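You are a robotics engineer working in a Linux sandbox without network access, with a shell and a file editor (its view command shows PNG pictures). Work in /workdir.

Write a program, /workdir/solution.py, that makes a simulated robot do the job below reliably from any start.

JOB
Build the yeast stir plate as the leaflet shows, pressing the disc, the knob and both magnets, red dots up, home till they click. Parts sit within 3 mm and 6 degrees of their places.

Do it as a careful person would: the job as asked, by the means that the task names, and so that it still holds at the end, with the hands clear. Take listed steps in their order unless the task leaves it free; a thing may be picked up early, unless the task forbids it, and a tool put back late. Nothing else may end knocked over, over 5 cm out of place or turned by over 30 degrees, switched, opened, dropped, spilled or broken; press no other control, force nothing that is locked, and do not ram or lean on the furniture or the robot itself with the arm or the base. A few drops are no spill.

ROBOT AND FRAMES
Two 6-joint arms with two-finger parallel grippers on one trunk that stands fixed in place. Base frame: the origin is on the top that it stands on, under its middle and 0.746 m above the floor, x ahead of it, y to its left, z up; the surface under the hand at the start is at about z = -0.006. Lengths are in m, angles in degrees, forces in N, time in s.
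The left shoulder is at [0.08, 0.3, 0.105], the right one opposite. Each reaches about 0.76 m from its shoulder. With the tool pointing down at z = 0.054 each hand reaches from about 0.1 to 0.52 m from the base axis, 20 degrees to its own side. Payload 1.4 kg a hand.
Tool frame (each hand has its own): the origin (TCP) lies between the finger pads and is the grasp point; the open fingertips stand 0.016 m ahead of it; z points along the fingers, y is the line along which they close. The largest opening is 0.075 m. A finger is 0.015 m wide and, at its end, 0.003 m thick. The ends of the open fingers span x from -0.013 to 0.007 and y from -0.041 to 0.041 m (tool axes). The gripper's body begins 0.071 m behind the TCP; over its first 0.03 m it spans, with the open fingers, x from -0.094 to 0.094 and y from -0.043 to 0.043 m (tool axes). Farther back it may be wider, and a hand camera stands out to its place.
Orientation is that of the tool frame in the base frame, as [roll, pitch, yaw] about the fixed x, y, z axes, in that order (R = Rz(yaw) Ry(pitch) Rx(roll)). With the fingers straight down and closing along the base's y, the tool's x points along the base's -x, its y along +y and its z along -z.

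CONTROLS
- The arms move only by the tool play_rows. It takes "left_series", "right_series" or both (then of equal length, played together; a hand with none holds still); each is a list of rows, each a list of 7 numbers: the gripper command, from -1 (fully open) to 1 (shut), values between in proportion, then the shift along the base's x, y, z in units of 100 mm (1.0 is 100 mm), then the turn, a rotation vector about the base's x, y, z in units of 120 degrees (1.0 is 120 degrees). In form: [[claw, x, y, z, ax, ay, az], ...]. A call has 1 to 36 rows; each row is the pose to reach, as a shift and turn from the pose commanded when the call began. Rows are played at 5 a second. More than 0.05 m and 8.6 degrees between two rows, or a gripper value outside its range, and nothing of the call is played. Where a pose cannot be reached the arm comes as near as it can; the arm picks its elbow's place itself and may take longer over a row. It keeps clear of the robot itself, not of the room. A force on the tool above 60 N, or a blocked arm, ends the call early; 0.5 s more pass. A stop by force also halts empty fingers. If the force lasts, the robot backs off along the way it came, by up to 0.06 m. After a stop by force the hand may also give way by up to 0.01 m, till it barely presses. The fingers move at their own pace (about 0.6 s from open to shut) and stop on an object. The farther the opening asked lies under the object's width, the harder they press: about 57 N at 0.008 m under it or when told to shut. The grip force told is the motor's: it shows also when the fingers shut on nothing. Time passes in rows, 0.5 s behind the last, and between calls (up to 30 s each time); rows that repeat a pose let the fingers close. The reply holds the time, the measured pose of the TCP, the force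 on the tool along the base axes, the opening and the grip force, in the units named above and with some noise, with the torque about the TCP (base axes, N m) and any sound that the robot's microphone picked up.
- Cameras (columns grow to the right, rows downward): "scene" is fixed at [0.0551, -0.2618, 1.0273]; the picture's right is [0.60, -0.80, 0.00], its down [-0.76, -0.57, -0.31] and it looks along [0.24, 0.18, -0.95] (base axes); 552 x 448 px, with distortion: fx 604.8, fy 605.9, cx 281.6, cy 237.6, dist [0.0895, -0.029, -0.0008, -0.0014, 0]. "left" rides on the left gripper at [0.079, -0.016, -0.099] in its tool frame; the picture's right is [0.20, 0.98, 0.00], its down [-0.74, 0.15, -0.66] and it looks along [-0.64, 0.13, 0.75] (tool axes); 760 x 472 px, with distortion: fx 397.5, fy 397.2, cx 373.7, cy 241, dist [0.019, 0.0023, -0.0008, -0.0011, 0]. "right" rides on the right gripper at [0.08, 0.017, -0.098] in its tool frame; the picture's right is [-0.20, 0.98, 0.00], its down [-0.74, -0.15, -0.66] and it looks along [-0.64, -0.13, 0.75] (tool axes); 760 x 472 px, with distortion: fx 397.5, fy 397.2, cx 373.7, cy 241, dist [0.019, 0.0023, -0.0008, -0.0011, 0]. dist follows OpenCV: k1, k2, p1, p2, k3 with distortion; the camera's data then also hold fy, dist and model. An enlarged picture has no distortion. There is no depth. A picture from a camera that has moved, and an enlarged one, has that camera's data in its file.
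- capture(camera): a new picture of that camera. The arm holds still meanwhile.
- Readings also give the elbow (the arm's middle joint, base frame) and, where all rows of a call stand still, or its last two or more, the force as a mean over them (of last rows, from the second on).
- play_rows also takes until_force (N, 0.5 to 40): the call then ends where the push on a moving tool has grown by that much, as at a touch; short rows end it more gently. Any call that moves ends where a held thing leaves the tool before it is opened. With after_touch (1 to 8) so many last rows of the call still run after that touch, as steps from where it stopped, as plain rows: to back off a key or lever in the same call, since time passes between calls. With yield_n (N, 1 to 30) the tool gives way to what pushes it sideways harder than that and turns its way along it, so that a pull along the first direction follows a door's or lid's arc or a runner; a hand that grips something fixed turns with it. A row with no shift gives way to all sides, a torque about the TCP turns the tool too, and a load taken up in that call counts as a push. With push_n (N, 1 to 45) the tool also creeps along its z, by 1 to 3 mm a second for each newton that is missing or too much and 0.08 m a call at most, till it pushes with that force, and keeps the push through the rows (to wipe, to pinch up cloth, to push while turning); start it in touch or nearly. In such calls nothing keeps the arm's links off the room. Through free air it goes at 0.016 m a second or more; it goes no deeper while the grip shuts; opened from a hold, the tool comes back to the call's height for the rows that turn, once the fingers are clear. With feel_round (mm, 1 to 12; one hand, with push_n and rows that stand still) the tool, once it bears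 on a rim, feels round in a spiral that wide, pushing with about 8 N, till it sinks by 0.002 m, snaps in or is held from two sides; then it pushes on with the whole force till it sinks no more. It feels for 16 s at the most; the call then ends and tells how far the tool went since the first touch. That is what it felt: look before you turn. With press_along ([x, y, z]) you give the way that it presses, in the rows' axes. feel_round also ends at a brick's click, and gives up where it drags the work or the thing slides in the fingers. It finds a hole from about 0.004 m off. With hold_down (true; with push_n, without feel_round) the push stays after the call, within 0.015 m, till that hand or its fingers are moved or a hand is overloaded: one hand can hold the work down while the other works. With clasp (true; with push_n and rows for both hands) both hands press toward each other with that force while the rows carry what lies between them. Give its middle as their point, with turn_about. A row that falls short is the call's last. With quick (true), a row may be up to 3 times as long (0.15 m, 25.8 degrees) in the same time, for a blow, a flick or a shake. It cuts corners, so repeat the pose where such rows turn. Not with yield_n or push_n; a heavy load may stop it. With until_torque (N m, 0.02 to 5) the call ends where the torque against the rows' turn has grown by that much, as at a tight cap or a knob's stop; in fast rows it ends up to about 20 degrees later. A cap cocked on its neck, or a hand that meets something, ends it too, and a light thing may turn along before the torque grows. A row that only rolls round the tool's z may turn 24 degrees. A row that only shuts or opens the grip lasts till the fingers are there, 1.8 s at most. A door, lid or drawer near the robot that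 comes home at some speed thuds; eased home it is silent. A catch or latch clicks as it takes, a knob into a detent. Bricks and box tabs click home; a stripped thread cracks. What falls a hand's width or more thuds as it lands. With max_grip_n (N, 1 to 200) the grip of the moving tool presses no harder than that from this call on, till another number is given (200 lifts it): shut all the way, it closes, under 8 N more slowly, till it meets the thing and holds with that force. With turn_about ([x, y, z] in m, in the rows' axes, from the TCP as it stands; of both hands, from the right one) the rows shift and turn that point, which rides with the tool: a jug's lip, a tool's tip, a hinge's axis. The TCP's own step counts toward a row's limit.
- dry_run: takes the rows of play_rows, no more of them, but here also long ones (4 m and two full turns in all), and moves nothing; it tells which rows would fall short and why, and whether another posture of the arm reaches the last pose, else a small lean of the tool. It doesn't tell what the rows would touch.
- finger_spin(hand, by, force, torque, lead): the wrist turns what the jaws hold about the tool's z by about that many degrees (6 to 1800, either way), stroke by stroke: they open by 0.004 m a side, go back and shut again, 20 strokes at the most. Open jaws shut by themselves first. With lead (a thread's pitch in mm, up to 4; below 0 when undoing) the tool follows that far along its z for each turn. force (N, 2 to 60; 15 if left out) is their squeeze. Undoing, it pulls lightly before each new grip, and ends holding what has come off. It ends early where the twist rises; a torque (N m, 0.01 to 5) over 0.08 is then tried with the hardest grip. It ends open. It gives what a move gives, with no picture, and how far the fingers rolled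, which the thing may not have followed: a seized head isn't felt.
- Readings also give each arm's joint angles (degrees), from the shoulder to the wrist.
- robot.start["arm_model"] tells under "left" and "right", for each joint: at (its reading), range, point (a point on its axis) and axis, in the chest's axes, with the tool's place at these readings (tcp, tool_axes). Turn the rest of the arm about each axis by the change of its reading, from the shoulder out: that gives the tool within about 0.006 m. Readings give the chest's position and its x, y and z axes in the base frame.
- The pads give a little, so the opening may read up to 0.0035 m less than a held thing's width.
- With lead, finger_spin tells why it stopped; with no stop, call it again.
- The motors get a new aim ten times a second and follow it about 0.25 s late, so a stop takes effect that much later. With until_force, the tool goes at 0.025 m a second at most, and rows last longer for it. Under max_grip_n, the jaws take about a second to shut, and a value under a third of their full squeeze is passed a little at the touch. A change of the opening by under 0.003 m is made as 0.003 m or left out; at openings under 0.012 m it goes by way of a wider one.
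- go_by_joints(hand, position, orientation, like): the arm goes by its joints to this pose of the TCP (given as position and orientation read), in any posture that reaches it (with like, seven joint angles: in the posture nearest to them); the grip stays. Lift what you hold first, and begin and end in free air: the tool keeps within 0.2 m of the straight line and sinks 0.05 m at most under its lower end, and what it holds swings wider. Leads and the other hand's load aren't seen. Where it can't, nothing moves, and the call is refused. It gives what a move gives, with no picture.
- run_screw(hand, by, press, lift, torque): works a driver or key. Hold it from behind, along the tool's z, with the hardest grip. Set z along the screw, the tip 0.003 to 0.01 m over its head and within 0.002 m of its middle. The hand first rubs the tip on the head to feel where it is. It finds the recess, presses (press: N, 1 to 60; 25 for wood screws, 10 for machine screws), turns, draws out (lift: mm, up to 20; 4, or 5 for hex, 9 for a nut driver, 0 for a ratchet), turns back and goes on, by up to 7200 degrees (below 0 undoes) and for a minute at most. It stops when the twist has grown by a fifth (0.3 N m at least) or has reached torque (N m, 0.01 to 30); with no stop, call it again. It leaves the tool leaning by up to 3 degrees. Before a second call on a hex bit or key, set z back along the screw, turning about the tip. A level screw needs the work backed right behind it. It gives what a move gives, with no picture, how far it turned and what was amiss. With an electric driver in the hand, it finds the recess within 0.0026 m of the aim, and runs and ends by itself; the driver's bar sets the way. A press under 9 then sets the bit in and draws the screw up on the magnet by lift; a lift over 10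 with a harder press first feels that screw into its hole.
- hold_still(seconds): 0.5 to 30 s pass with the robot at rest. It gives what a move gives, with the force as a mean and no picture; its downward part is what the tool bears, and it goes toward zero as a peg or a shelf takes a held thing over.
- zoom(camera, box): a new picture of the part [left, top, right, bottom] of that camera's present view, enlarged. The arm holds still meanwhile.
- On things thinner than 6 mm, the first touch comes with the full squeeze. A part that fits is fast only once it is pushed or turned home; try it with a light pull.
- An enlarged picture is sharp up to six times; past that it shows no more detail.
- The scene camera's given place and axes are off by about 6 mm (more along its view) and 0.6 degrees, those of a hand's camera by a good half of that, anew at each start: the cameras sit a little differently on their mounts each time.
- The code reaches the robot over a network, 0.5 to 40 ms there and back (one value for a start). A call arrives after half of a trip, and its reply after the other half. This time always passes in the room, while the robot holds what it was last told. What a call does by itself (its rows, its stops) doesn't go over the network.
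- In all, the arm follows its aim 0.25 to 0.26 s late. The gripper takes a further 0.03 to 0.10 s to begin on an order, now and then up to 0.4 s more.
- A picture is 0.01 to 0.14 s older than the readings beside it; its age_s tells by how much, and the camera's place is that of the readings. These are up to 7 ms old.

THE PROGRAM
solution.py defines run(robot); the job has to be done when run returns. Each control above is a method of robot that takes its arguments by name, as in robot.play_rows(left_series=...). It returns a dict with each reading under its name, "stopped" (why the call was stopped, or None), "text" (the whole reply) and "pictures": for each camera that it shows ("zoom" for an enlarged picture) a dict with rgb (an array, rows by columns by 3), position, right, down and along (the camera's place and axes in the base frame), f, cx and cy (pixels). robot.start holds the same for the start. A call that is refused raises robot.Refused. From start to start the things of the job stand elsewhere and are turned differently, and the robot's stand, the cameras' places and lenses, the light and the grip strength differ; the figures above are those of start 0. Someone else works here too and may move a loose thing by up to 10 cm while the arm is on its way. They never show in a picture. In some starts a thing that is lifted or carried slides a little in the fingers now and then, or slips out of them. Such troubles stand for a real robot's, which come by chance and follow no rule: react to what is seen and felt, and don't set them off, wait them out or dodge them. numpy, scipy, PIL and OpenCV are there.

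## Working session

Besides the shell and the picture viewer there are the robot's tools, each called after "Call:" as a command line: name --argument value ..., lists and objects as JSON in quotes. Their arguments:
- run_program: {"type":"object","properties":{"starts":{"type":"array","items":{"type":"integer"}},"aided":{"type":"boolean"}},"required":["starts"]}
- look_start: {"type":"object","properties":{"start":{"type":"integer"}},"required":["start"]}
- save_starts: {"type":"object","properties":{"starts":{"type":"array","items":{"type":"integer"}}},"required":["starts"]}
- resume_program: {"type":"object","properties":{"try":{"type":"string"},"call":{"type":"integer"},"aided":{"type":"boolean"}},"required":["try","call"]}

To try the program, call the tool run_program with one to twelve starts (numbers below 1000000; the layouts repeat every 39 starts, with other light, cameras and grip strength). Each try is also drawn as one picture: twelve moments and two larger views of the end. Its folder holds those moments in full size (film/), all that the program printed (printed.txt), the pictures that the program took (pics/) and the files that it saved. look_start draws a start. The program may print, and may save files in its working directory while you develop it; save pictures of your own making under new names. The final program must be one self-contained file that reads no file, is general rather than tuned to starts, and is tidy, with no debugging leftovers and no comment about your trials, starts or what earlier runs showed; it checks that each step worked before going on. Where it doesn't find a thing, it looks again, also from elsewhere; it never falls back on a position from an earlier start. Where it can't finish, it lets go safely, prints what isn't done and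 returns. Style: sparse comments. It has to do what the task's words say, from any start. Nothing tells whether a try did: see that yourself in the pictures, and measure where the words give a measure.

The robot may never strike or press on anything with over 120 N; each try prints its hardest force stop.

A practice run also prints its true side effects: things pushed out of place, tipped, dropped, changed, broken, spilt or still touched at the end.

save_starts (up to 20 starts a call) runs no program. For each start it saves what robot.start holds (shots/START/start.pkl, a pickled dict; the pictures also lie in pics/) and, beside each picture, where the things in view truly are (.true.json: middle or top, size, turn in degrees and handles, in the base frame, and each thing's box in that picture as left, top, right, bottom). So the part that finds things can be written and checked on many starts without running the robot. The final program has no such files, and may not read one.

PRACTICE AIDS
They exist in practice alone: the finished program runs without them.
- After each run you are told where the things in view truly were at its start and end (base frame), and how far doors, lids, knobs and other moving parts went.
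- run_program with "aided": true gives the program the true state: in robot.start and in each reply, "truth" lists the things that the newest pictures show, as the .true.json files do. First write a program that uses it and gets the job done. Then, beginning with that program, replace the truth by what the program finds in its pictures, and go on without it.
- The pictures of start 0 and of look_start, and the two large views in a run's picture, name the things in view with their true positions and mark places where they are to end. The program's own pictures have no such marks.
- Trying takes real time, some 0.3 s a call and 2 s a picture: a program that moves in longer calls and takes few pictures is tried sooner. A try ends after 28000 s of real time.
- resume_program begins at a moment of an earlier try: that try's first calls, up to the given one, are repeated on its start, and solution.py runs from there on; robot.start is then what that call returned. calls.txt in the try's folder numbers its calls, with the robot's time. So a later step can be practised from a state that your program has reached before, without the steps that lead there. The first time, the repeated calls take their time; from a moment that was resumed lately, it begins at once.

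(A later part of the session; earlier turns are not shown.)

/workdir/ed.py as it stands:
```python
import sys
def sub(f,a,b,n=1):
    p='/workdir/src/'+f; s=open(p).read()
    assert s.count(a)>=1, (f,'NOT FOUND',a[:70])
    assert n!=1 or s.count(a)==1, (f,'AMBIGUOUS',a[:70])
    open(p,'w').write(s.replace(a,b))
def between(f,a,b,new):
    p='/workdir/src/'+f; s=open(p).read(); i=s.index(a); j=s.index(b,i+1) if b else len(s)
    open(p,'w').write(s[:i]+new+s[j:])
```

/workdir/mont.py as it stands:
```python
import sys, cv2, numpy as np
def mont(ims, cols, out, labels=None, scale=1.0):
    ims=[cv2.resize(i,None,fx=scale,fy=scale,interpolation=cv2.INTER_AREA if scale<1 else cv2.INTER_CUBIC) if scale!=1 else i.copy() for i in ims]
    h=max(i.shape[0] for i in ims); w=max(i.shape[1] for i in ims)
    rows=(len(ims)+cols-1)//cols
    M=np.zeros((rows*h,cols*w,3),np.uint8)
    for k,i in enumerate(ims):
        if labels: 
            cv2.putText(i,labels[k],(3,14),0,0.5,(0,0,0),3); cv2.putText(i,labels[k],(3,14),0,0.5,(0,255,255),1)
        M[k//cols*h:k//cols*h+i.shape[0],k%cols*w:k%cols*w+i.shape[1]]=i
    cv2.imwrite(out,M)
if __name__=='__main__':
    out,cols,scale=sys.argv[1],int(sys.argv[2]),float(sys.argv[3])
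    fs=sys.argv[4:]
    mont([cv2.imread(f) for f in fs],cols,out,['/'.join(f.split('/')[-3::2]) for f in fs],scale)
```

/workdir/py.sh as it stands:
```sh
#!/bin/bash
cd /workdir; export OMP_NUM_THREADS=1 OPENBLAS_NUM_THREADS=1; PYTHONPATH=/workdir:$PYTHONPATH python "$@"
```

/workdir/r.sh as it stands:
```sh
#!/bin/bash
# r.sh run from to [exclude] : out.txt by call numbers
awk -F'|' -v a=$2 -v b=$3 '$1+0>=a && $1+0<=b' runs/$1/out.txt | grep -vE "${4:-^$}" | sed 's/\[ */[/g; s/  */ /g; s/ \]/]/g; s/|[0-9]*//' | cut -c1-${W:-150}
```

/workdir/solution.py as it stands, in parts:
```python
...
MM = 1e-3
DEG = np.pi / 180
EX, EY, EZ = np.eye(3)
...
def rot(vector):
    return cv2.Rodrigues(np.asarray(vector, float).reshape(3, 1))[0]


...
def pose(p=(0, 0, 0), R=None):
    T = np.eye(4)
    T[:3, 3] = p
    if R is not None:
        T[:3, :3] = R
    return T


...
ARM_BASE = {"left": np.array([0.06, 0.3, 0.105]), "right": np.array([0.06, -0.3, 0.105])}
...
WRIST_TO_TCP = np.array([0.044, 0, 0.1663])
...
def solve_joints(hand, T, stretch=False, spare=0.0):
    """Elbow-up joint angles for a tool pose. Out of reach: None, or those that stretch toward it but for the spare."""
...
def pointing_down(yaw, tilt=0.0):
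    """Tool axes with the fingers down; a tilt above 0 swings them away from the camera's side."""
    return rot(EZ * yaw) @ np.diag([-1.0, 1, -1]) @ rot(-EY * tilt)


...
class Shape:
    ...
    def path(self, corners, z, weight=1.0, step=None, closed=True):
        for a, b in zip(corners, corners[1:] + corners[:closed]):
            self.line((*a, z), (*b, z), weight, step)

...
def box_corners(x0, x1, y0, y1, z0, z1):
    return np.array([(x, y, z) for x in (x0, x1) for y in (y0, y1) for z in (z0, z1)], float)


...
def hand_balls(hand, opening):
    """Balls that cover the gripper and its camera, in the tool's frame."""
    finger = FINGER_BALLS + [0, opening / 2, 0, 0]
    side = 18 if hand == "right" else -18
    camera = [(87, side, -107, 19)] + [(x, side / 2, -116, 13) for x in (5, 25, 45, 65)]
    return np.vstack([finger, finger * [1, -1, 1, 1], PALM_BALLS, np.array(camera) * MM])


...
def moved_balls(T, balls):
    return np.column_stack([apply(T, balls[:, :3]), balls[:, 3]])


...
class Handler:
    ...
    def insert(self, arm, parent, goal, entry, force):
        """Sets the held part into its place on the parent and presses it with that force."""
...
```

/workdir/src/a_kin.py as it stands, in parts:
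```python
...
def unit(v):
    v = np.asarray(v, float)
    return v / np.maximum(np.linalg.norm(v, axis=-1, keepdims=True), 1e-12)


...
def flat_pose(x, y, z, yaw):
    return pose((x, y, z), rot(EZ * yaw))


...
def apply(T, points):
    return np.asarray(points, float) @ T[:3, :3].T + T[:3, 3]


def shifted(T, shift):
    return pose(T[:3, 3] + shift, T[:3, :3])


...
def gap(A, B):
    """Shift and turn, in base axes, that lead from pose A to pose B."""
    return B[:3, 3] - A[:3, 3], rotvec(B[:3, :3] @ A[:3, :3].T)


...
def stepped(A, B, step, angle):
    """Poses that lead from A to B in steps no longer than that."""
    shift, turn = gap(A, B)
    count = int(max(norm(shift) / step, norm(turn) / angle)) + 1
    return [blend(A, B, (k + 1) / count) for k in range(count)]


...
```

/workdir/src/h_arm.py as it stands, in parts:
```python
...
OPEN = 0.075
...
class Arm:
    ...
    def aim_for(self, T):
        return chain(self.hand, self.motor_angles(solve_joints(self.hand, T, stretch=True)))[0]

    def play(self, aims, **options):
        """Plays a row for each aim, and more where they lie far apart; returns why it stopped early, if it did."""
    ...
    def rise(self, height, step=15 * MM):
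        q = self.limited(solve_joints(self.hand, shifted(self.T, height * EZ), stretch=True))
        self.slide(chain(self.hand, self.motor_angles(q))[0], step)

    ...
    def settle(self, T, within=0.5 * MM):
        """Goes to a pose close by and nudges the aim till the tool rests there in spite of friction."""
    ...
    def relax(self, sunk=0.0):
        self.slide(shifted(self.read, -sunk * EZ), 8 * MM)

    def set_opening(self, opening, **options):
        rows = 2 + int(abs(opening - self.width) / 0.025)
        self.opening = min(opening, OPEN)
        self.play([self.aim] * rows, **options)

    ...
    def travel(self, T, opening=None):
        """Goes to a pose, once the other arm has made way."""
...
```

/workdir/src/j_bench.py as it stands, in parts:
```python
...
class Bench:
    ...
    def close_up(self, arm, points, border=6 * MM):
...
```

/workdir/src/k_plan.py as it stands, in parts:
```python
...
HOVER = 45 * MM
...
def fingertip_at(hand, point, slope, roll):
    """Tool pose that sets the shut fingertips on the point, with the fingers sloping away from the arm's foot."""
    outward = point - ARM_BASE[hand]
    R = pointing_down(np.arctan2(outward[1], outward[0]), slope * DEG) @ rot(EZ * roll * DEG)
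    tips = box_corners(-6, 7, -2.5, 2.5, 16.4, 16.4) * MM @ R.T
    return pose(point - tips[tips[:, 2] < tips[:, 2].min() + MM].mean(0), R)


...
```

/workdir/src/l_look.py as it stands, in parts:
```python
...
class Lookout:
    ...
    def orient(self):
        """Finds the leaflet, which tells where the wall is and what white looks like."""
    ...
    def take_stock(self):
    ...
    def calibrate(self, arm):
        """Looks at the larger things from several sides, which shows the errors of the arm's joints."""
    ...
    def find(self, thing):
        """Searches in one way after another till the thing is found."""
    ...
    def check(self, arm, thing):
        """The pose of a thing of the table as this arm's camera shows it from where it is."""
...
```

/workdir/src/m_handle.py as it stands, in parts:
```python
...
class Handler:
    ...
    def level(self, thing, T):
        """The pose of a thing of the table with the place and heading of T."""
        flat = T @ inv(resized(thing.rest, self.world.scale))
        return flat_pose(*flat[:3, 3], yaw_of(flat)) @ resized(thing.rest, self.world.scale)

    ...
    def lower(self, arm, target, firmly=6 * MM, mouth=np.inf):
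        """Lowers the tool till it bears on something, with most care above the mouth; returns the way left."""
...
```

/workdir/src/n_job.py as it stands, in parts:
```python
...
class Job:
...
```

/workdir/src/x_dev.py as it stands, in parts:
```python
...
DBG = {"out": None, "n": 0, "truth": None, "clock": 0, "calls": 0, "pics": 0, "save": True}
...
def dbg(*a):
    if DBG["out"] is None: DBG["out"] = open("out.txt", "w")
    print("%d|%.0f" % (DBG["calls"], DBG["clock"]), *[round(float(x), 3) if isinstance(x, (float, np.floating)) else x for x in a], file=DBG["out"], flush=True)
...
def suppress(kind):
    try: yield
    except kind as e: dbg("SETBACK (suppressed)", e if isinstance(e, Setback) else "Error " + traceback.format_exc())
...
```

View /workdir/tmp/m.jpg

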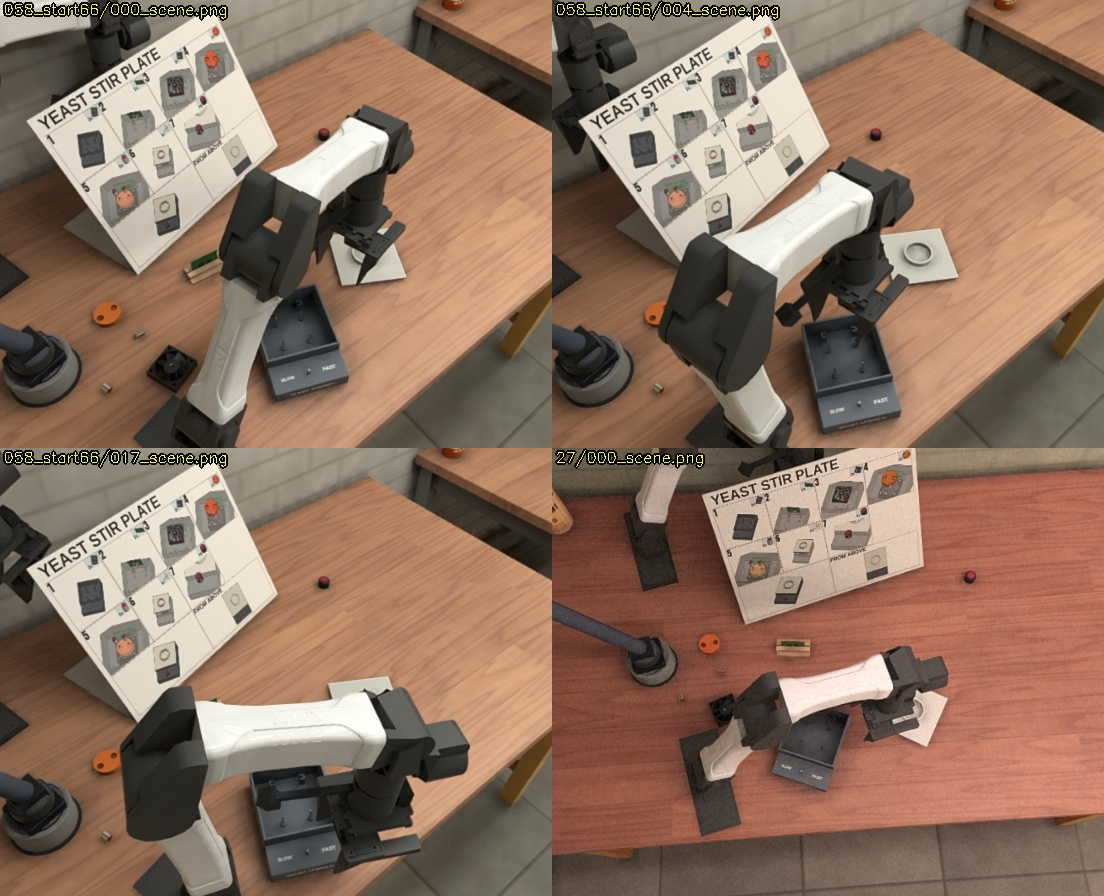

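```bash
cd /workdir && W=170 ./r.sh 058_start27 398 464 "between|  fit f[0-9]* (case|block)|OOR|out of reach" | head -80; grep "state" runs/058_start66/out.txt | tail -2
```

```text
398 released 18.0 0.202 [-2.39 0.28 -13.17]
402 SEATED top [0.11 -0.07 -0.15] [-0.01 -0.12 0.19] False
402 TRUTH top(-0.4,0.2 z44.4 yaw0 tilt0)
402 fit f123 top 0.85 n196 0.981
402 dragging 14872 (array([0.77, -0.02, 0.01]), 71, 50)
402 DRAG knob right 13.428 [-0.12 -0.03 0.]
403 arrived right [1.99 1.43 8.13] [-0.01 -0.46 -0.3]
404 fit f124 knob 0.90 n116 1.0
404 shifted knob [10.08 4.95 2.87] [0.12 -0.4 5.15]
415 low [-3.5 -0.7 11.62] 0.781 [0.6 0.1 1.2]
416 low [-3.51 -0.4 4.73] 0.0 [-2.6 -1.3 0.7]
417 low [-3.43 -0.81 5.13] 1.477 [1. 0.7 1.1]
418 low [-3.42 -0.61 5.43] 2.856 [-0.9 -1.3 0.4]
419 low [-3.42 -0.51 4.82] 3.336 [-0.1 0.1 0.5]
420 low [-2.92 -1.69 4.83] 4.42 [-0.2 0.2 0.5]
421 low [-2.8 -1.79 4.63] 5.301 [0. 0.2 -0.3]
422 low [-3.51 0.09 3.02] 4.774 [-3.2 -1.9 3.5]
423 low [-2.93 -1.04 3.32] 6.147 [0.1 0.5 0.5]
424 low [-2.66 -1.11 3.8] 7.712 [-0.9 1.7 -0.2]
425 low [-2.65 -1.11 3.7] 8.693 [-0.1 -0.3 0.5]
426 low [-2.26 -0.32 3.85] 9.924 [-1.5 -0.2 0.5]
426 lowered [-2.26 -0.32 3.85] [-1.5 -0.2 0.5]
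427 drag [2.45 1.29 2.94] [1.17 -3.06 -41.95] [0.7 -0.6 1.8]
428 drag [-7.46 -1.24 2.07] [1.17 -3.06 -41.95] [9.5 3.3 -0.7]
429 drag [-19.63 -5.18 -0.93] [1.17 -3.06 -41.95] [14.3 3.4 -1.6]
430 drag [-32.28 -9.9 -3.83] [1.17 -3.06 -41.3] [7.1 2.3 0.1]
431 drag [-42.68 -13.68 -4.27] [1.17 -3.06 -38.62] [5.8 1.8 2.]
432 drag [-54.87 -17.05 -4.7] [1.17 -3.06 -35.63] [11.5 2.9 -1.2]
433 drag [-67.02 -20.85 -5.81] [1.17 -3.06 -32.34] [3.7 1. -0.6]
434 drag [-79.25 -23.74 -6.82] [1.17 -3.06 -28.28] [7.2 3.2 -2.4]
435 drag [-92.95 -27.06 -8.4] [1.17 -3.06 -23.5] [7.3 1.6 -3.2]
436 drag [-105.83 -30.04 -4.94] [1.17 -3.06 -17.63] [5.6 1.8 -2.1]
437 drag [-116.98 -33.08 -0.76] [1.17 -3.06 -14.17] [4.4 1.3 -1.2]
437 dragged [-114.72 -32.75 -4.61] [4.4 1.3 -1.2]
441 fit f125 knob 0.28 n25 0.0
441 fit f126 knob 0.50 n64 0.0
442 fit f127 knob 0.20 n27 0.0
442 fit f128 knob 0.56 n75 0.889
443 register right
443 fit f129 knob 0.16 n21 0.0
443 fit f130 knob 0.37 n47 0.0
443 fit f131 knob 0.77 n104 1.0
443 state s=0.969 z=0.4 case(-14,-5,-0) top(-14,-6,-0) fan(-14,-7,-0) block(-9,-5,-1) board(-12,-7,180) disc(-14,-7,-0) knob(-7,-13,-0) magnet(-13,-7,-0) magnet(-14,-6,-1
443 REPLAN the knob is not where it was
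443 dragging 14872 None
443 SETBACK no grip reaches the knob
446 arrived right [-0.85 3. 13.13] [-0.32 -0.64 0.17]
455 register scene
455 fit f134 knob 0.86 n128 1.0
455 state s=0.969 z=0.0 case(-14,-5,-0) top(-13,-6,-0) fan(-13,-7,-0) block(-9,-5,-1) board(-12,-7,180) disc(-13,-6,-0) knob(-9,-14,-0) magnet(-13,-7,-0) magnet(-14,-6,-1
455 dragging 14872 (array([0.77, -0.02, 0.01]), 71, 50)
455 DRAG knob right 13.671 [-0.1 -0.06 0.]
456 arrived right [0.07 2.96 17.7] [-0.15 -0.67 -0.2]
457 fit f135 knob 0.61 n83 1.0
457 fit f136 knob 0.91 n124 1.0
462 unsettled [9.79 2.12 -6.46] [-0.05 0.31 0.32] [-0.96 5.47 25.73] [0.9 1.7 0.9]
462 SETBACK the hand does not get to its place
1020|1082   state s=0.969 z=0.4 case(-15,-4,-1) top(-14,-5,-1) fan(-15,-4,-1) block(-11,-2,-1) board(-13,-4,-180) disc(-14,-4,-1) knob(10,4,-0) magnet(-15,-5,25) magnet(6,-24,115)
1029|1082   state s=0.969 z=0.4 case(-15,-4,-1) top(-14,-5,-1) fan(-15,-4,-1) block(-11,-2,-1) board(-13,-4,-180) disc(-14,-4,-1) knob(10,4,-0) magnet(-15,-5,25) magnet(6,-24,115)
```

```bash
cd /workdir && ls runs/058_start27/pics | tail -150 | grep -c zoom; ls runs/058_start27/film; python - <<'EOF'
import cv2,glob
a=cv2.imread('/workdir/runs/058_start66/pics/017_scene.png')[230:448,230:500]
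b=cv2.imread('/workdir/runs/058_start66/pics/004_scene.png')[150:368,190:460]
import numpy as np
cv2.imwrite('/workdir/tmp/m.jpg',cv2.resize(np.hstack([a,b]),None,fx=2.3,fy=2.3,interpolation=cv2.INTER_CUBIC))
EOF
ls runs/058_start66/pics | head -40 | grep png | tr '\n' ' '
```

```text
150
00_0s.png
01_15s.png
02_56s.png
03_77s.png
04_99s.png
05_123s.png
06_177s.png
07_220s.png
08_279s.png
09_348s.png
10_478s.png
11_554s.png
```

```bash
cd /workdir && python mont.py tmp/m.jpg 2 1 runs/058_start66/pics/01{2,3,5,6}_zoom.png
```

```text
(no output)
```

View /workdir/tmp/m.jpg

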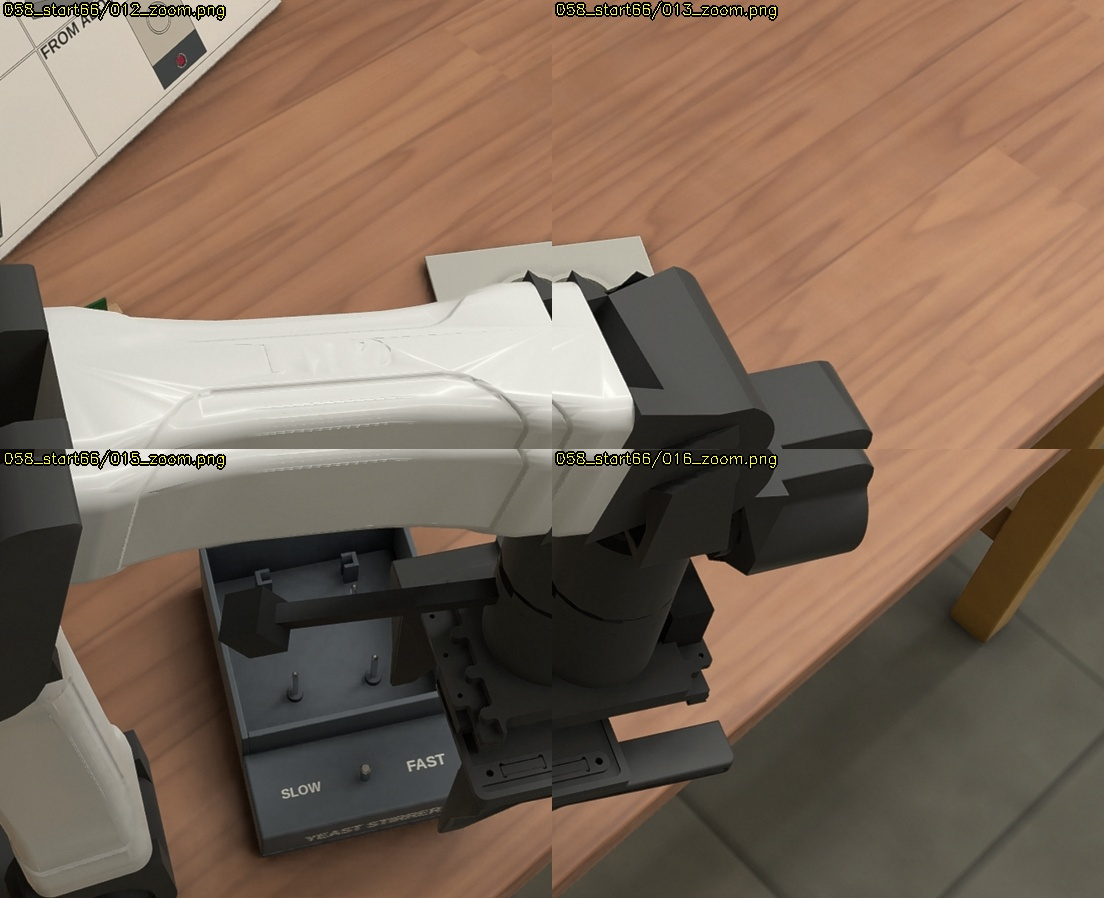

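```bash
cd /workdir && for f in $(grep -l "DRAG knob" runs/0{3,4,5}*/out.txt); do echo "$f"; grep -E "dragging|lowered|dragged|knob is not where|FIT knob|CARRY knob|unsettled" $f | awk '/dragging/{p=1} p{print} /(FIT|CARRY) knob/{exit}' | cut -c1-110 | sed 's/  */ /g' | head -9; done | tail -90
```

```text
609|659 SETBACK the knob is not where it was
621|667 dragging 12584 (array([ 0.78, -0.11, 0.01]), 65, -65)
640|690 lowered [0.38 0.07 2.19] [-2.5 -1.3 1.6]
651|703 dragged [-112.89 -30.46 -3.11] [ 3.1 0.7 -0.9]
655|707 CARRY knob right 3.838 [ 0.33 -0.06 -0.01]
runs/045_start135/out.txt
464|472 dragging 11440 (array([ 0.67, -0.08, 0.01]), 44, 0)
488|500 lowered [ 0.08 0.93 -4.22] [-4.6 -2.3 -1. ]
499|513 dragged [-114.96 -33.12 4.64] [2.8 1.1 0.9]
525|541 lowered [0.69 0.64 3.28] [0.4 1.7 4.7]
575|593 lowered [ 0.21 -0.88 -0.77] [ 2.8 -0.5 5.9]
594|605 dragging 13156 (array([0.75, 0.05, 0.01]), 56, -90)
615|629 lowered [ 0.38 -0.8 0.95] [ 5.1 -2.5 0.8]
626|641 dragged [-105.99 27.35 -0.16] [ 2.9 -0.3 1.8]
630|646 CARRY knob left 3.945 [ 0.32 -0.06 -0.01]
runs/045_start162/out.txt
581|620 dragging 12584 (array([ 0.79, -0.13, 0.01]), 68, 65)
601|642 lowered [ 0.4 -0.26 5.44] [-2.6 0. 1.4]
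612|654 dragged [-121.55 -2.76 -3.84] [ 2.7 -0.4 -0.6]
618|658 REPLAN the knob is not where it was
618|658 dragging 12584 (array([ 0.79, -0.12, 0.01]), 68, 65)
634|676 lowered [1.27 0.37 2.71] [10.7 2.4 -0.9]
645|688 dragged [-118.19 28.16 -1.99] [ 3.1 1.2 -0.6]
651|692 REPLAN the knob is not where it was
651|692 dragging 12584 (array([ 0.79, -0.09, 0.01]), 71, 50)
runs/049_start174/out.txt
387|434 dragging 11440 (array([ 0.67, -0.09, 0.01]), 44, 0)
410|463 lowered [ 1.35 -0.84 -4.53] [-8.6 -2.8 0.1]
421|475 dragged [-108.18 -27.91 7.18] [3.4 1.3 3.1]
450|508 lowered [0.06 0.54 5.38] [0.2 0.4 0.7]
514|572 lowered [0.05 0.01 0.48] [ 5. -1.5 4.5]
523|581 dragging 13156 (array([0.75, 0.05, 0.01]), 56, -90)
541|601 lowered [ 1.45 -0.89 -0.15] [ 7.7 -1.8 -0.1]
552|613 dragged [-105.25 28.67 1.73] [ 2.2 -1.4 1. ]
556|618 CARRY knob left 3.692 [ 0.33 -0.04 -0.01]
runs/050_start201/out.txt
481|543 dragging 12012 (array([ 0.79, -0.13, 0.01]), 68, 65)
499|563 lowered [0.1 0.54 3.36] [-1.5 -0.1 1.2]
510|575 dragged [-123.09 -1.44 -2.14] [ 2.6 1.1 -0.7]
516|579 SETBACK the knob is not where it was
528|587 dragging 12584 (array([ 0.8 , -0.12, 0. ]), 71, 50)
554|618 lowered [-2.54 -1.34 4.51] [ 4.1 1.1 -2.2]
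565|631 dragged [-115.45 30.93 -4.32] [ 4.4 0.8 -1.3]
569|636 dragging 12012 (array([ 0.76, -0.08, 0. ]), 56, -90)
584|656 lowered [ 0.52 -0.85 7.54] [-11.6 -4.4 1.1]
runs/051_start213/out.txt
401|442 dragging 11440 (array([ 0.67, -0.08, 0.01]), 44, 0)
423|470 lowered [ 0.43 -0.11 -3.88] [0. 0.2 1.3]
434|482 dragged [-108.81 -30.74 6.09] [2.9 0. 0.8]
467|518 lowered [-0.02 0.26 3.85] [0.6 3.7 3.9]
520|571 lowered [-0.18 -0.1 -0.3 ] [ 5.4 -0.9 7.6]
527|577 dragging 13728 (array([0.75, 0.05, 0.01]), 56, -90)
546|597 lowered [ 0.9 -0.09 0.64] [1.5 0.2 1.3]
557|610 dragged [-110.23 28.68 -0.27] [ 5.5 -2. 1.1]
561|614 CARRY knob left 3.14 [ 0.3 -0.07 -0.01]
runs/051_start240/out.txt
561|603 dragging 12012 (array([ 0.79, -0.13, 0.01]), 68, 65)
579|623 lowered [ 0.15 -0.2 4.87] [13.2 2.3 -1.6]
590|636 dragged [-124.09 -2.45 -3.61] [ 2.6 0.7 -1.8]
596|640 REPLAN the knob is not where it was
596|640 dragging 12584 (array([ 0.8 , -0.11, 0.01]), 68, 65)
609|656 unsettled [ 5.76 0.61 12.4 ] [ 0.11 -0.94 0.05] [ -0.66 0.09 -14.12] [-1.9 0.3 -1.8]
621|664 dragging 12584 (array([ 0.8 , -0.11, 0.01]), 71, 50)
634|684 unsettled [ 9.71 1.51 27.51] [ 0.59 -2.9 0.02] [ -6.75 1.72 -36.66] [-2.5 0.4 -3.4]
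646|693 dragging 12584 (array([ 0.8 , -0.11, 0.01]), 71, 50)
runs/051_start279/out.txt
544|574 dragging 12584 (array([ 0.79, -0.13, 0.01]), 68, 65)
562|594 lowered [ 0.87 -0.55 5.46] [ 7.2 0.1 -0.2]
573|607 dragged [-116.56 -2.04 -6.31] [ 7.9 1.7 -2.7]
577|611 CARRY knob right 3.637 [ 0.33 -0.06 -0.01]
runs/051_start318/out.txt
534|596 dragging 12012 (array([ 0.79, -0.13, 0.01]), 68, 65)
551|616 lowered [1.76 0.6 4.66] [13.5 1. -0.2]
562|628 dragged [-122.84 -2.72 -3.11] [ 7.7 0.2 -2.8]
568|632 REPLAN the knob is not where it was
568|632 dragging 12584 (array([ 0.79, -0.12, 0. ]), 68, 65)
586|651 lowered [0.73 0.82 4.26] [13. 1.8 -1.4]
597|664 dragged [-117.95 -2.07 -8.85] [ 1.2 -0.3 -0.3]
601|668 dragging 12584 (array([ 0.72, -0.12, 0. ]), 44, 90)
625|691 lowered [ 0.35 0.77 -4.64] [-3.1 -1.4 1.4]
runs/058_start27/out.txt
402|423 dragging 14872 (array([ 0.77, -0.02, 0.01]), 71, 50)
426|450 lowered [-2.26 -0.32 3.85] [-1.5 -0.2 0.5]
437|463 dragged [-114.72 -32.75 -4.61] [ 4.4 1.3 -1.2]
443|467 REPLAN the knob is not where it was
443|467 dragging 14872 None
455|478 dragging 14872 (array([ 0.77, -0.02, 0.01]), 71, 50)
462|494 unsettled [ 9.79 2.12 -6.46] [-0.05 0.31 0.32] [-0.96 5.47 25.73] [0.9 1.7 0.9]
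474|503 dragging 14872 None
486|510 dragging 14872 None
```

```bash
cd /workdir && cat > tmp/reach.py <<'EOF'
import sys
sys.path.insert(0,'/workdir')
from solution import *
def tip_at(hand, point, slope, roll, opening, align):
    outward = point - ARM_BASE[hand]
    R = pointing_down(0, slope * DEG) @ rot(EZ * roll * DEG)
    tips = box_corners(-6, 7, -2.5-opening/2, 2.5+opening/2, 16.4, 16.4) * MM @ R.T
    tip = tips[tips[:, 2] < tips[:, 2].min() + MM].mean(0)
    v = R@WRIST_TO_TCP+tip
    Z = rot(EZ*(np.arctan2(outward[1], outward[0]) - align*np.arctan2(v[1],v[0])))
    return pose(point - Z@tip, Z@R)
hand="right"; table=-0.006
for h in (20,13):
  out=[]
  for roll in (0,35,50,65,80,90,100,-50,-65,-90):
    for opening in (0,24,40):
      for align in (0,1):
        best=(0,0)
        for slope in range(40,88):
            p=ARM_BASE[hand]*[1,1,0]+[0.7,0,table+h*MM]
            T=tip_at(hand,p,slope,roll,opening,align)
            g=moved_balls(T,hand_balls(hand,opening*MM))
            if (g[:,2]-g[:,3]).min()<table: continue
            lo,hi=0,0.12
            for _ in range(12):
                m=(lo+hi)/2
                if solve_joints(hand,tip_at(hand,p+[m,0,0],slope,roll,opening,align)) is None: hi=m
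                else: lo=m
            best=max(best,(round(700+lo/MM),slope))
        out.append(f"{best[0]}/{best[1]}")
    print(h,'roll',roll,out[-6:])
EOF
./py.sh tmp/reach.py
```

```text
20 roll 0 ['716/57', '716/57', '716/57', '716/57', '716/57', '716/57']
20 roll 35 ['750/66', '753/66', '755/69', '757/69', '759/71', '760/71']
20 roll 50 ['772/74', '777/74', '777/78', '781/78', '781/81', '784/81']
20 roll 65 ['776/75', '784/75', '785/83', '791/83', '786/84', '790/84']
20 roll 80 ['771/70', '780/70', '782/79', '790/79', '785/83', '792/83']
20 roll 90 ['772/68', '779/68', '780/76', '787/76', '785/82', '792/82']
20 roll 100 ['761/61', '766/61', '770/68', '776/68', '776/73', '782/73']
20 roll -50 ['745/63', '750/63', '749/66', '753/66', '755/69', '758/69']
20 roll -65 ['765/69', '773/69', '770/73', '776/73', '774/76', '779/76']
20 roll -90 ['772/68', '779/68', '780/76', '787/76', '785/82', '792/82']
13 roll 0 ['705/54', '705/54', '705/54', '705/54', '705/54', '705/54']
13 roll 35 ['742/63', '744/63', '747/66', '749/66', '751/68', '752/68']
13 roll 50 ['766/71', '771/71', '772/75', '775/75', '775/77', '777/77']
13 roll 65 ['765/69', '773/69', '777/77', '783/77', '777/78', '782/78']
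13 roll 80 ['762/65', '771/65', '773/73', '781/73', '776/76', '784/76']
13 roll 90 ['762/63', '769/63', '773/71', '780/71', '778/76', '785/76']
13 roll 100 ['748/56', '754/56', '759/63', '765/63', '765/67', '771/67']
13 roll -50 ['736/60', '742/60', '741/63', '745/63', '747/66', '750/66']
13 roll -65 ['759/66', '766/66', '764/70', '770/70', '768/73', '773/73']
13 roll -90 ['762/63', '769/63', '773/71', '780/71', '778/76', '785/76']
```

```bash
cd /workdir && sed -n '/^def knob_shape/,/^def magnet_shape/p' src/c_shapes.py; cat exp.sh; cat > tmp/e1.py <<'EOF'
from ed import *
sub('k_plan.py','''    outward = point - ARM_BASE[hand]
    R = pointing_down(np.arctan2(outward[1], outward[0]), slope * DEG) @ rot(EZ * roll * DEG)
    tips = box_corners(-6, 7, -2.5, 2.5, 16.4, 16.4) * MM @ R.T
    return pose(point - tips[tips[:, 2] < tips[:, 2].min() + MM].mean(0), R)
''','''    R = pointing_down(0, slope * DEG) @ rot(EZ * roll * DEG)
    tips = box_corners(-6, 7, -2.5, 2.5, 16.4, 16.4) * MM @ R.T
    tip = tips[tips[:, 2] < tips[:, 2].min() + MM].mean(0)
    outward, from_wrist = point - ARM_BASE[hand], R @ WRIST_TO_TCP + tip
    return flat_pose(*point, np.arctan2(*outward[1::-1]) - np.arctan2(*from_wrist[1::-1])) @ pose(-tip, R)
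''')
EOF
cp -r src tmp/src_before_drag; grep -n "def flat_pose" -A3 src/a_kin.py; grep -n "def take" -A14 src/j_bench.py
```

```text
def knob_shape():
    shoulder, top = 16.9, 19
    s = Shape(1.5)
    s.cone(0, 0, 0, shoulder, 13.9, 13.55)
    s.cone(0, 0, shoulder, top, 13.55, 12, 0)
    for z, radius in ((0, 13.9), (shoulder, 13.55), (top, 12)):
        s.ring(0, 0, z, radius, 0.5)
    s.ring(0, 0, 19.35, 9, step=1)
    s.painted((-5, 0, 5), (-5, 0, 5), (top,))
    return s


MAGNET_RADIUS, MAGNET_HEIGHT, DOT_RADIUS = 6 * MM, 15 * MM, 4.5 * MM


def magnet_shape():
#!/bin/bash
cat src/[a-w]_*.py ${1:-tmp/exp_run.py} src/x_dev.py > solution.py; python -m py_compile solution.py
53:def flat_pose(x, y, z, yaw):
54-    return pose((x, y, z), rot(EZ * yaw))
55-
56-
106:    def take(self, reply):
107-        self.reply = {**self.reply, **reply}
108-        heard = "".join(re.findall("heard.*", reply["text"]))
109-        self.clicks += len(re.findall("click|snap", heard)) - heard.count("pop")
110-        dbg_reply(reply)  #D
111-        return reply
112-
113-    def riders(self, thing):
114-        """The things that sit on this one, with their poses in its frame."""
115-        direct = [(other, other.offset) for other in self.things if other.carrier is thing]
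116-        return direct + [(upper, T @ offset) for other, T in direct for upper, offset in self.riders(other)]
117-
118-    def body(self, thing, unchecked=True):
119-        return thing.shape.joined([(other.shape, T) for other, T in self.riders(thing) if unchecked or other.fitted])
120-
```

```bash
cd /workdir && ./py.sh tmp/e1.py && cat > tmp/exp_run.py <<'EOF'

def knob_truth(bench, arm):
    bench.close_up(arm, apply(arm.T, np.array([[0, 0, 0.016]])), 40 * MM)
    x = [t for t in DBG["truth"] if "knob" in t["name"]]
    return (np.array(x[0]["centre"]) / MM, x[0]["tilt"]) if x else None

def run(robot):
    job = Job(robot); bench = job.bench; h = job.handler
    job.lookout.orient(); job.lookout.take_stock()
    arm = bench.arms[1]; knob = bench.knob
    job.lookout.calibrate(arm)
    job.lookout.find(knob)
    for trial, (slope, roll, beyond, deep) in enumerate([(71, 62, 3, 4), (68, 62, 3, 4), (62, 62, 3, 4), (62, 62, 0, 8), (62, 62, 6, 8)]):
        def tip(T):
            here = T[:3, 3]
            out = unit((here - ARM_BASE["right"]) * [1, 1, 0])
            return fingertip_at("right", here + beyond * MM * out + 19.3 * MM * bench.world.scale * EZ, slope, roll), out
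        target, out = tip(knob.T)
        arm.travel(shifted(target, 25 * MM * EZ - 10 * MM * out), OPEN)
        seen = h.level(knob, job.lookout.check(arm, knob))
        target, out = tip(seen)
        arm.settle(shifted(target, 30 * MM * EZ - 5 * MM * out), 3 * MM)
        seen = h.level(knob, job.lookout.check(arm, knob))
        target, out = tip(seen)
        dbg("TRIAL", slope, roll, beyond, deep, "seen", seen[:3, 3] / MM, knob_truth(bench, arm), solve_joints("right", target) is not None)
        arm.set_opening(0)
        with suppress(Setback): arm.settle(shifted(target, 6 * MM * EZ), 1.5 * MM)
        h.lower(arm, shifted(target, -3 * MM * EZ), 4 * MM, mouth=-np.inf)
        start = arm.T
        shift, turn = gap(arm.read, shifted(arm.aim, -deep * MM * arm.stretch ** 2 * EZ))
        aims = [arm.aim_for(T) for T in [start] * 3 + stepped(start, shifted(start, -out * 0.023), 4 * MM, DEG)]
        for first in range(0, len(aims), 3):
            arm.play([pose(aim[:3, 3] + shift, rot(turn) @ aim[:3, :3]) for aim in aims[first:first + 3]])
            dbg("    drag", gap(target, arm.T)[0] / MM, gap(target, arm.T)[1] / DEG, arm.force, knob_truth(bench, arm))
        arm.relax(); arm.rise(HOVER); arm.set_opening(OPEN)
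        dbg("AFTER", knob_truth(bench, arm))
        with suppress(Setback): job.lookout.check(arm, knob)
        job.lookout.find(knob)
EOF
./exp.sh
```

```text
(no output)
```

Call:
run_program --starts '[27,66,105,144,240,318]' --aided true

```text
start 27: the program ran to its end; ended at 134 s after 124 calls; force stops 0; side effects: none; picture: runs/060_start27/film.png
truly, at the start (base frame, m): stir plate case middle [0.292, -0.292, 0.021], turned -35.0 degrees; speed board middle [0.317, -0.054, 0.02], turned -19.0 degrees; fan middle [0.13, -0.157, 0.008], turned 8.0 degrees; stir plate top middle [0.53, -0.281, 0.007], turned 47.0 degrees; magnet disc middle [0.134, 0.009, 0.003], turned 177.0 degrees; magnet middle [0.042, -0.098, 0.003], turned 4.0 degrees; magnet middle [0.142, -0.065, 0.003], turned 73.0 degrees; speed knob middle [0.775, -0.006, 0.006], turned -52.0 degrees; leaflet middle [0.448, 0.149, 0.14], turned 3.0 degrees; slotted block middle [0.317, -0.054, 0.005], turned -19.0 degrees
truly, at the end (base frame, m): stir plate case middle [0.292, -0.292, 0.021], turned -35.0 degrees; speed board middle [0.317, -0.054, 0.02], turned -19.0 degrees; fan middle [0.13, -0.157, 0.008], turned 8.0 degrees; stir plate top middle [0.53, -0.281, 0.007], turned 47.0 degrees; magnet disc middle [0.134, 0.009, 0.003], turned 177.0 degrees; magnet middle [0.042, -0.098, 0.003], turned 4.0 degrees; magnet middle [0.142, -0.065, 0.003], turned 73.0 degrees; speed knob middle [0.777, -0.006, 0.006], turned -52.0 degrees; leaflet middle [0.448, 0.149, 0.14], turned 3.0 degrees; dried wort tub middle [-0.138, 0.429, 0.076], turned -17.0 degrees; slotted block middle [0.317, -0.054, 0.005], turned -19.0 degrees

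start 66: the program ran to its end; ended at 128 s after 111 calls; force stops 0; side effects: none; picture: runs/060_start66/film.png
truly, at the start (base frame, m): stir plate case middle [0.292, -0.292, 0.021], turned -35.0 degrees; speed board middle [0.317, -0.054, 0.02], turned -19.0 degrees; fan middle [0.13, -0.157, 0.008], turned 8.0 degrees; stir plate top middle [0.53, -0.281, 0.007], turned 47.0 degrees; magnet disc middle [0.134, 0.009, 0.003], turned 177.0 degrees; magnet middle [0.042, -0.098, 0.003], turned 4.0 degrees; magnet middle [0.142, -0.065, 0.003], turned 73.0 degrees; speed knob middle [0.775, -0.006, 0.006], turned -52.0 degrees; leaflet middle [0.448, 0.149, 0.14], turned 3.0 degrees; slotted block middle [0.317, -0.054, 0.005], turned -19.0 degrees
truly, at the end (base frame, m): stir plate case middle [0.292, -0.292, 0.021], turned -35.0 degrees; speed board middle [0.317, -0.054, 0.02], turned -19.0 degrees; fan middle [0.13, -0.157, 0.008], turned 8.0 degrees; stir plate top middle [0.53, -0.281, 0.007], turned 47.0 degrees; magnet disc middle [0.134, 0.009, 0.003], turned 177.0 degrees; magnet middle [0.042, -0.098, 0.003], turned 4.0 degrees; magnet middle [0.142, -0.065, 0.003], turned 73.0 degrees; speed knob middle [0.769, -0.008, 0.006], turned -52.0 degrees; leaflet middle [0.447, 0.152, 0.14], turned 4.0 degrees; slotted block middle [0.317, -0.054, 0.005], turned -19.0 degrees

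start 105: the program ran to its end; ended at 82 s after 58 calls; force stops 0; side effects: none; picture: runs/060_start105/film.png
truly, at the start (base frame, m): stir plate case middle [0.292, -0.292, 0.021], turned -35.0 degrees; speed board middle [0.317, -0.054, 0.02], turned -19.0 degrees; fan middle [0.13, -0.157, 0.008], turned 8.0 degrees; stir plate top middle [0.53, -0.281, 0.007], turned 47.0 degrees; magnet disc middle [0.134, 0.009, 0.003], turned 177.0 degrees; magnet middle [0.042, -0.098, 0.003], turned 4.0 degrees; magnet middle [0.142, -0.065, 0.003], turned 73.0 degrees; speed knob middle [0.775, -0.006, 0.006], turned -52.0 degrees; leaflet middle [0.448, 0.149, 0.14], turned 3.0 degrees; slotted block middle [0.317, -0.054, 0.005], turned -19.0 degrees
truly, at the end (base frame, m): stir plate case middle [0.292, -0.292, 0.021], turned -35.0 degrees; speed board middle [0.317, -0.054, 0.02], turned -19.0 degrees; fan middle [0.13, -0.157, 0.008], turned 8.0 degrees; stir plate top middle [0.53, -0.281, 0.007], turned 47.0 degrees; magnet disc middle [0.134, 0.009, 0.003], turned 177.0 degrees; magnet middle [0.042, -0.098, 0.003], turned 4.0 degrees; magnet middle [0.142, -0.065, 0.003], turned 73.0 degrees; speed knob middle [0.775, -0.006, 0.006], turned -52.0 degrees; slotted block middle [0.317, -0.054, 0.005], turned -19.0 degrees; leaflet middle [0.448, 0.149, 0.14], turned 3.0 degrees

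start 144: the program ran to its end; ended at 79 s after 60 calls; force stops 0; side effects: none; picture: runs/060_start144/film.png
truly, at the start (base frame, m): stir plate case middle [0.292, -0.292, 0.021], turned -35.0 degrees; speed board middle [0.317, -0.054, 0.02], turned -19.0 degrees; fan middle [0.13, -0.157, 0.008], turned 8.0 degrees; stir plate top middle [0.53, -0.281, 0.007], turned 47.0 degrees; magnet disc middle [0.134, 0.009, 0.003], turned 177.0 degrees; magnet middle [0.042, -0.098, 0.003], turned 4.0 degrees; magnet middle [0.142, -0.065, 0.003], turned 73.0 degrees; speed knob middle [0.775, -0.006, 0.006], turned -52.0 degrees; leaflet middle [0.448, 0.149, 0.14], turned 3.0 degrees; slotted block middle [0.317, -0.054, 0.005], turned -19.0 degrees
truly, at the end (base frame, m): stir plate case middle [0.292, -0.292, 0.021], turned -35.0 degrees; speed board middle [0.317, -0.054, 0.02], turned -19.0 degrees; fan middle [0.13, -0.157, 0.008], turned 8.0 degrees; stir plate top middle [0.53, -0.281, 0.007], turned 47.0 degrees; magnet disc middle [0.134, 0.009, 0.003], turned 177.0 degrees; magnet middle [0.042, -0.098, 0.003], turned 4.0 degrees; magnet middle [0.142, -0.065, 0.003], turned 73.0 degrees; speed knob middle [0.775, -0.006, 0.006], turned -52.0 degrees; leaflet middle [0.448, 0.149, 0.14], turned 3.0 degrees; slotted block middle [0.317, -0.054, 0.005], turned -19.0 degrees

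start 240: the program ran to its end; ended at 185 s after 207 calls; force stops 0; side effects: none; picture: runs/060_start240/film.png
truly, at the start (base frame, m): stir plate case middle [0.452, -0.162, 0.014], turned 152.0 degrees; speed board middle [0.374, 0.064, 0.014], turned -43.0 degrees; fan middle [0.173, 0.022, 0.002], turned -131.0 degrees; stir plate top middle [0.59, 0.017, 0.0], turned 98.0 degrees; magnet disc middle [0.287, -0.029, -0.004], turned 35.0 degrees; magnet middle [0.243, 0.12, -0.004], turned 143.0 degrees; magnet middle [0.314, -0.094, -0.004], turned 87.0 degrees; speed knob middle [0.784, -0.123, 0.0], turned -27.0 degrees; leaflet middle [0.51, 0.273, 0.118], turned -22.0 degrees; slotted block middle [0.374, 0.064, -0.002], turned -43.0 degrees
truly, at the end (base frame, m): stir plate case middle [0.452, -0.162, 0.014], turned 152.0 degrees; speed board middle [0.374, 0.064, 0.014], turned -43.0 degrees; fan middle [0.173, 0.022, 0.002], turned -131.0 degrees; stir plate top middle [0.59, 0.017, 0.0], turned 98.0 degrees; magnet disc middle [0.287, -0.029, -0.004], turned 35.0 degrees; magnet middle [0.243, 0.12, -0.004], turned 143.0 degrees; magnet middle [0.314, -0.094, -0.004], turned 87.0 degrees; speed knob middle [0.733, -0.133, 0.0], turned -28.0 degrees; leaflet middle [0.51, 0.273, 0.118], turned -22.0 degrees; slotted block middle [0.374, 0.064, -0.002], turned -43.0 degrees; dried wort tub middle [-0.128, 0.451, 0.065], turned -11.0 degrees

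start 318: the program ran to its end; ended at 184 s after 199 calls; force stops 0; side effects: none; picture: runs/060_start318/film.png
truly, at the start (base frame, m): stir plate case middle [0.452, -0.162, 0.014], turned 152.0 degrees; speed board middle [0.374, 0.064, 0.014], turned -43.0 degrees; fan middle [0.173, 0.022, 0.002], turned -131.0 degrees; stir plate top middle [0.59, 0.017, 0.0], turned 98.0 degrees; magnet disc middle [0.287, -0.029, -0.004], turned 35.0 degrees; magnet middle [0.243, 0.12, -0.004], turned 143.0 degrees; magnet middle [0.314, -0.094, -0.004], turned 87.0 degrees; speed knob middle [0.784, -0.123, 0.0], turned -27.0 degrees; leaflet middle [0.51, 0.273, 0.118], turned -22.0 degrees; slotted block middle [0.374, 0.064, -0.002], turned -43.0 degrees
truly, at the end (base frame, m): stir plate case middle [0.452, -0.162, 0.014], turned 152.0 degrees; speed board middle [0.374, 0.064, 0.014], turned -43.0 degrees; fan middle [0.173, 0.022, 0.002], turned -131.0 degrees; stir plate top middle [0.59, 0.017, 0.0], turned 98.0 degrees; magnet disc middle [0.287, -0.029, -0.004], turned 35.0 degrees; magnet middle [0.243, 0.12, -0.004], turned 143.0 degrees; magnet middle [0.314, -0.094, -0.004], turned 87.0 degrees; speed knob middle [0.769, -0.127, 0.0], turned -27.0 degrees; leaflet middle [0.51, 0.273, 0.118], turned -22.0 degrees; slotted block middle [0.374, 0.064, -0.002], turned -43.0 degrees
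```

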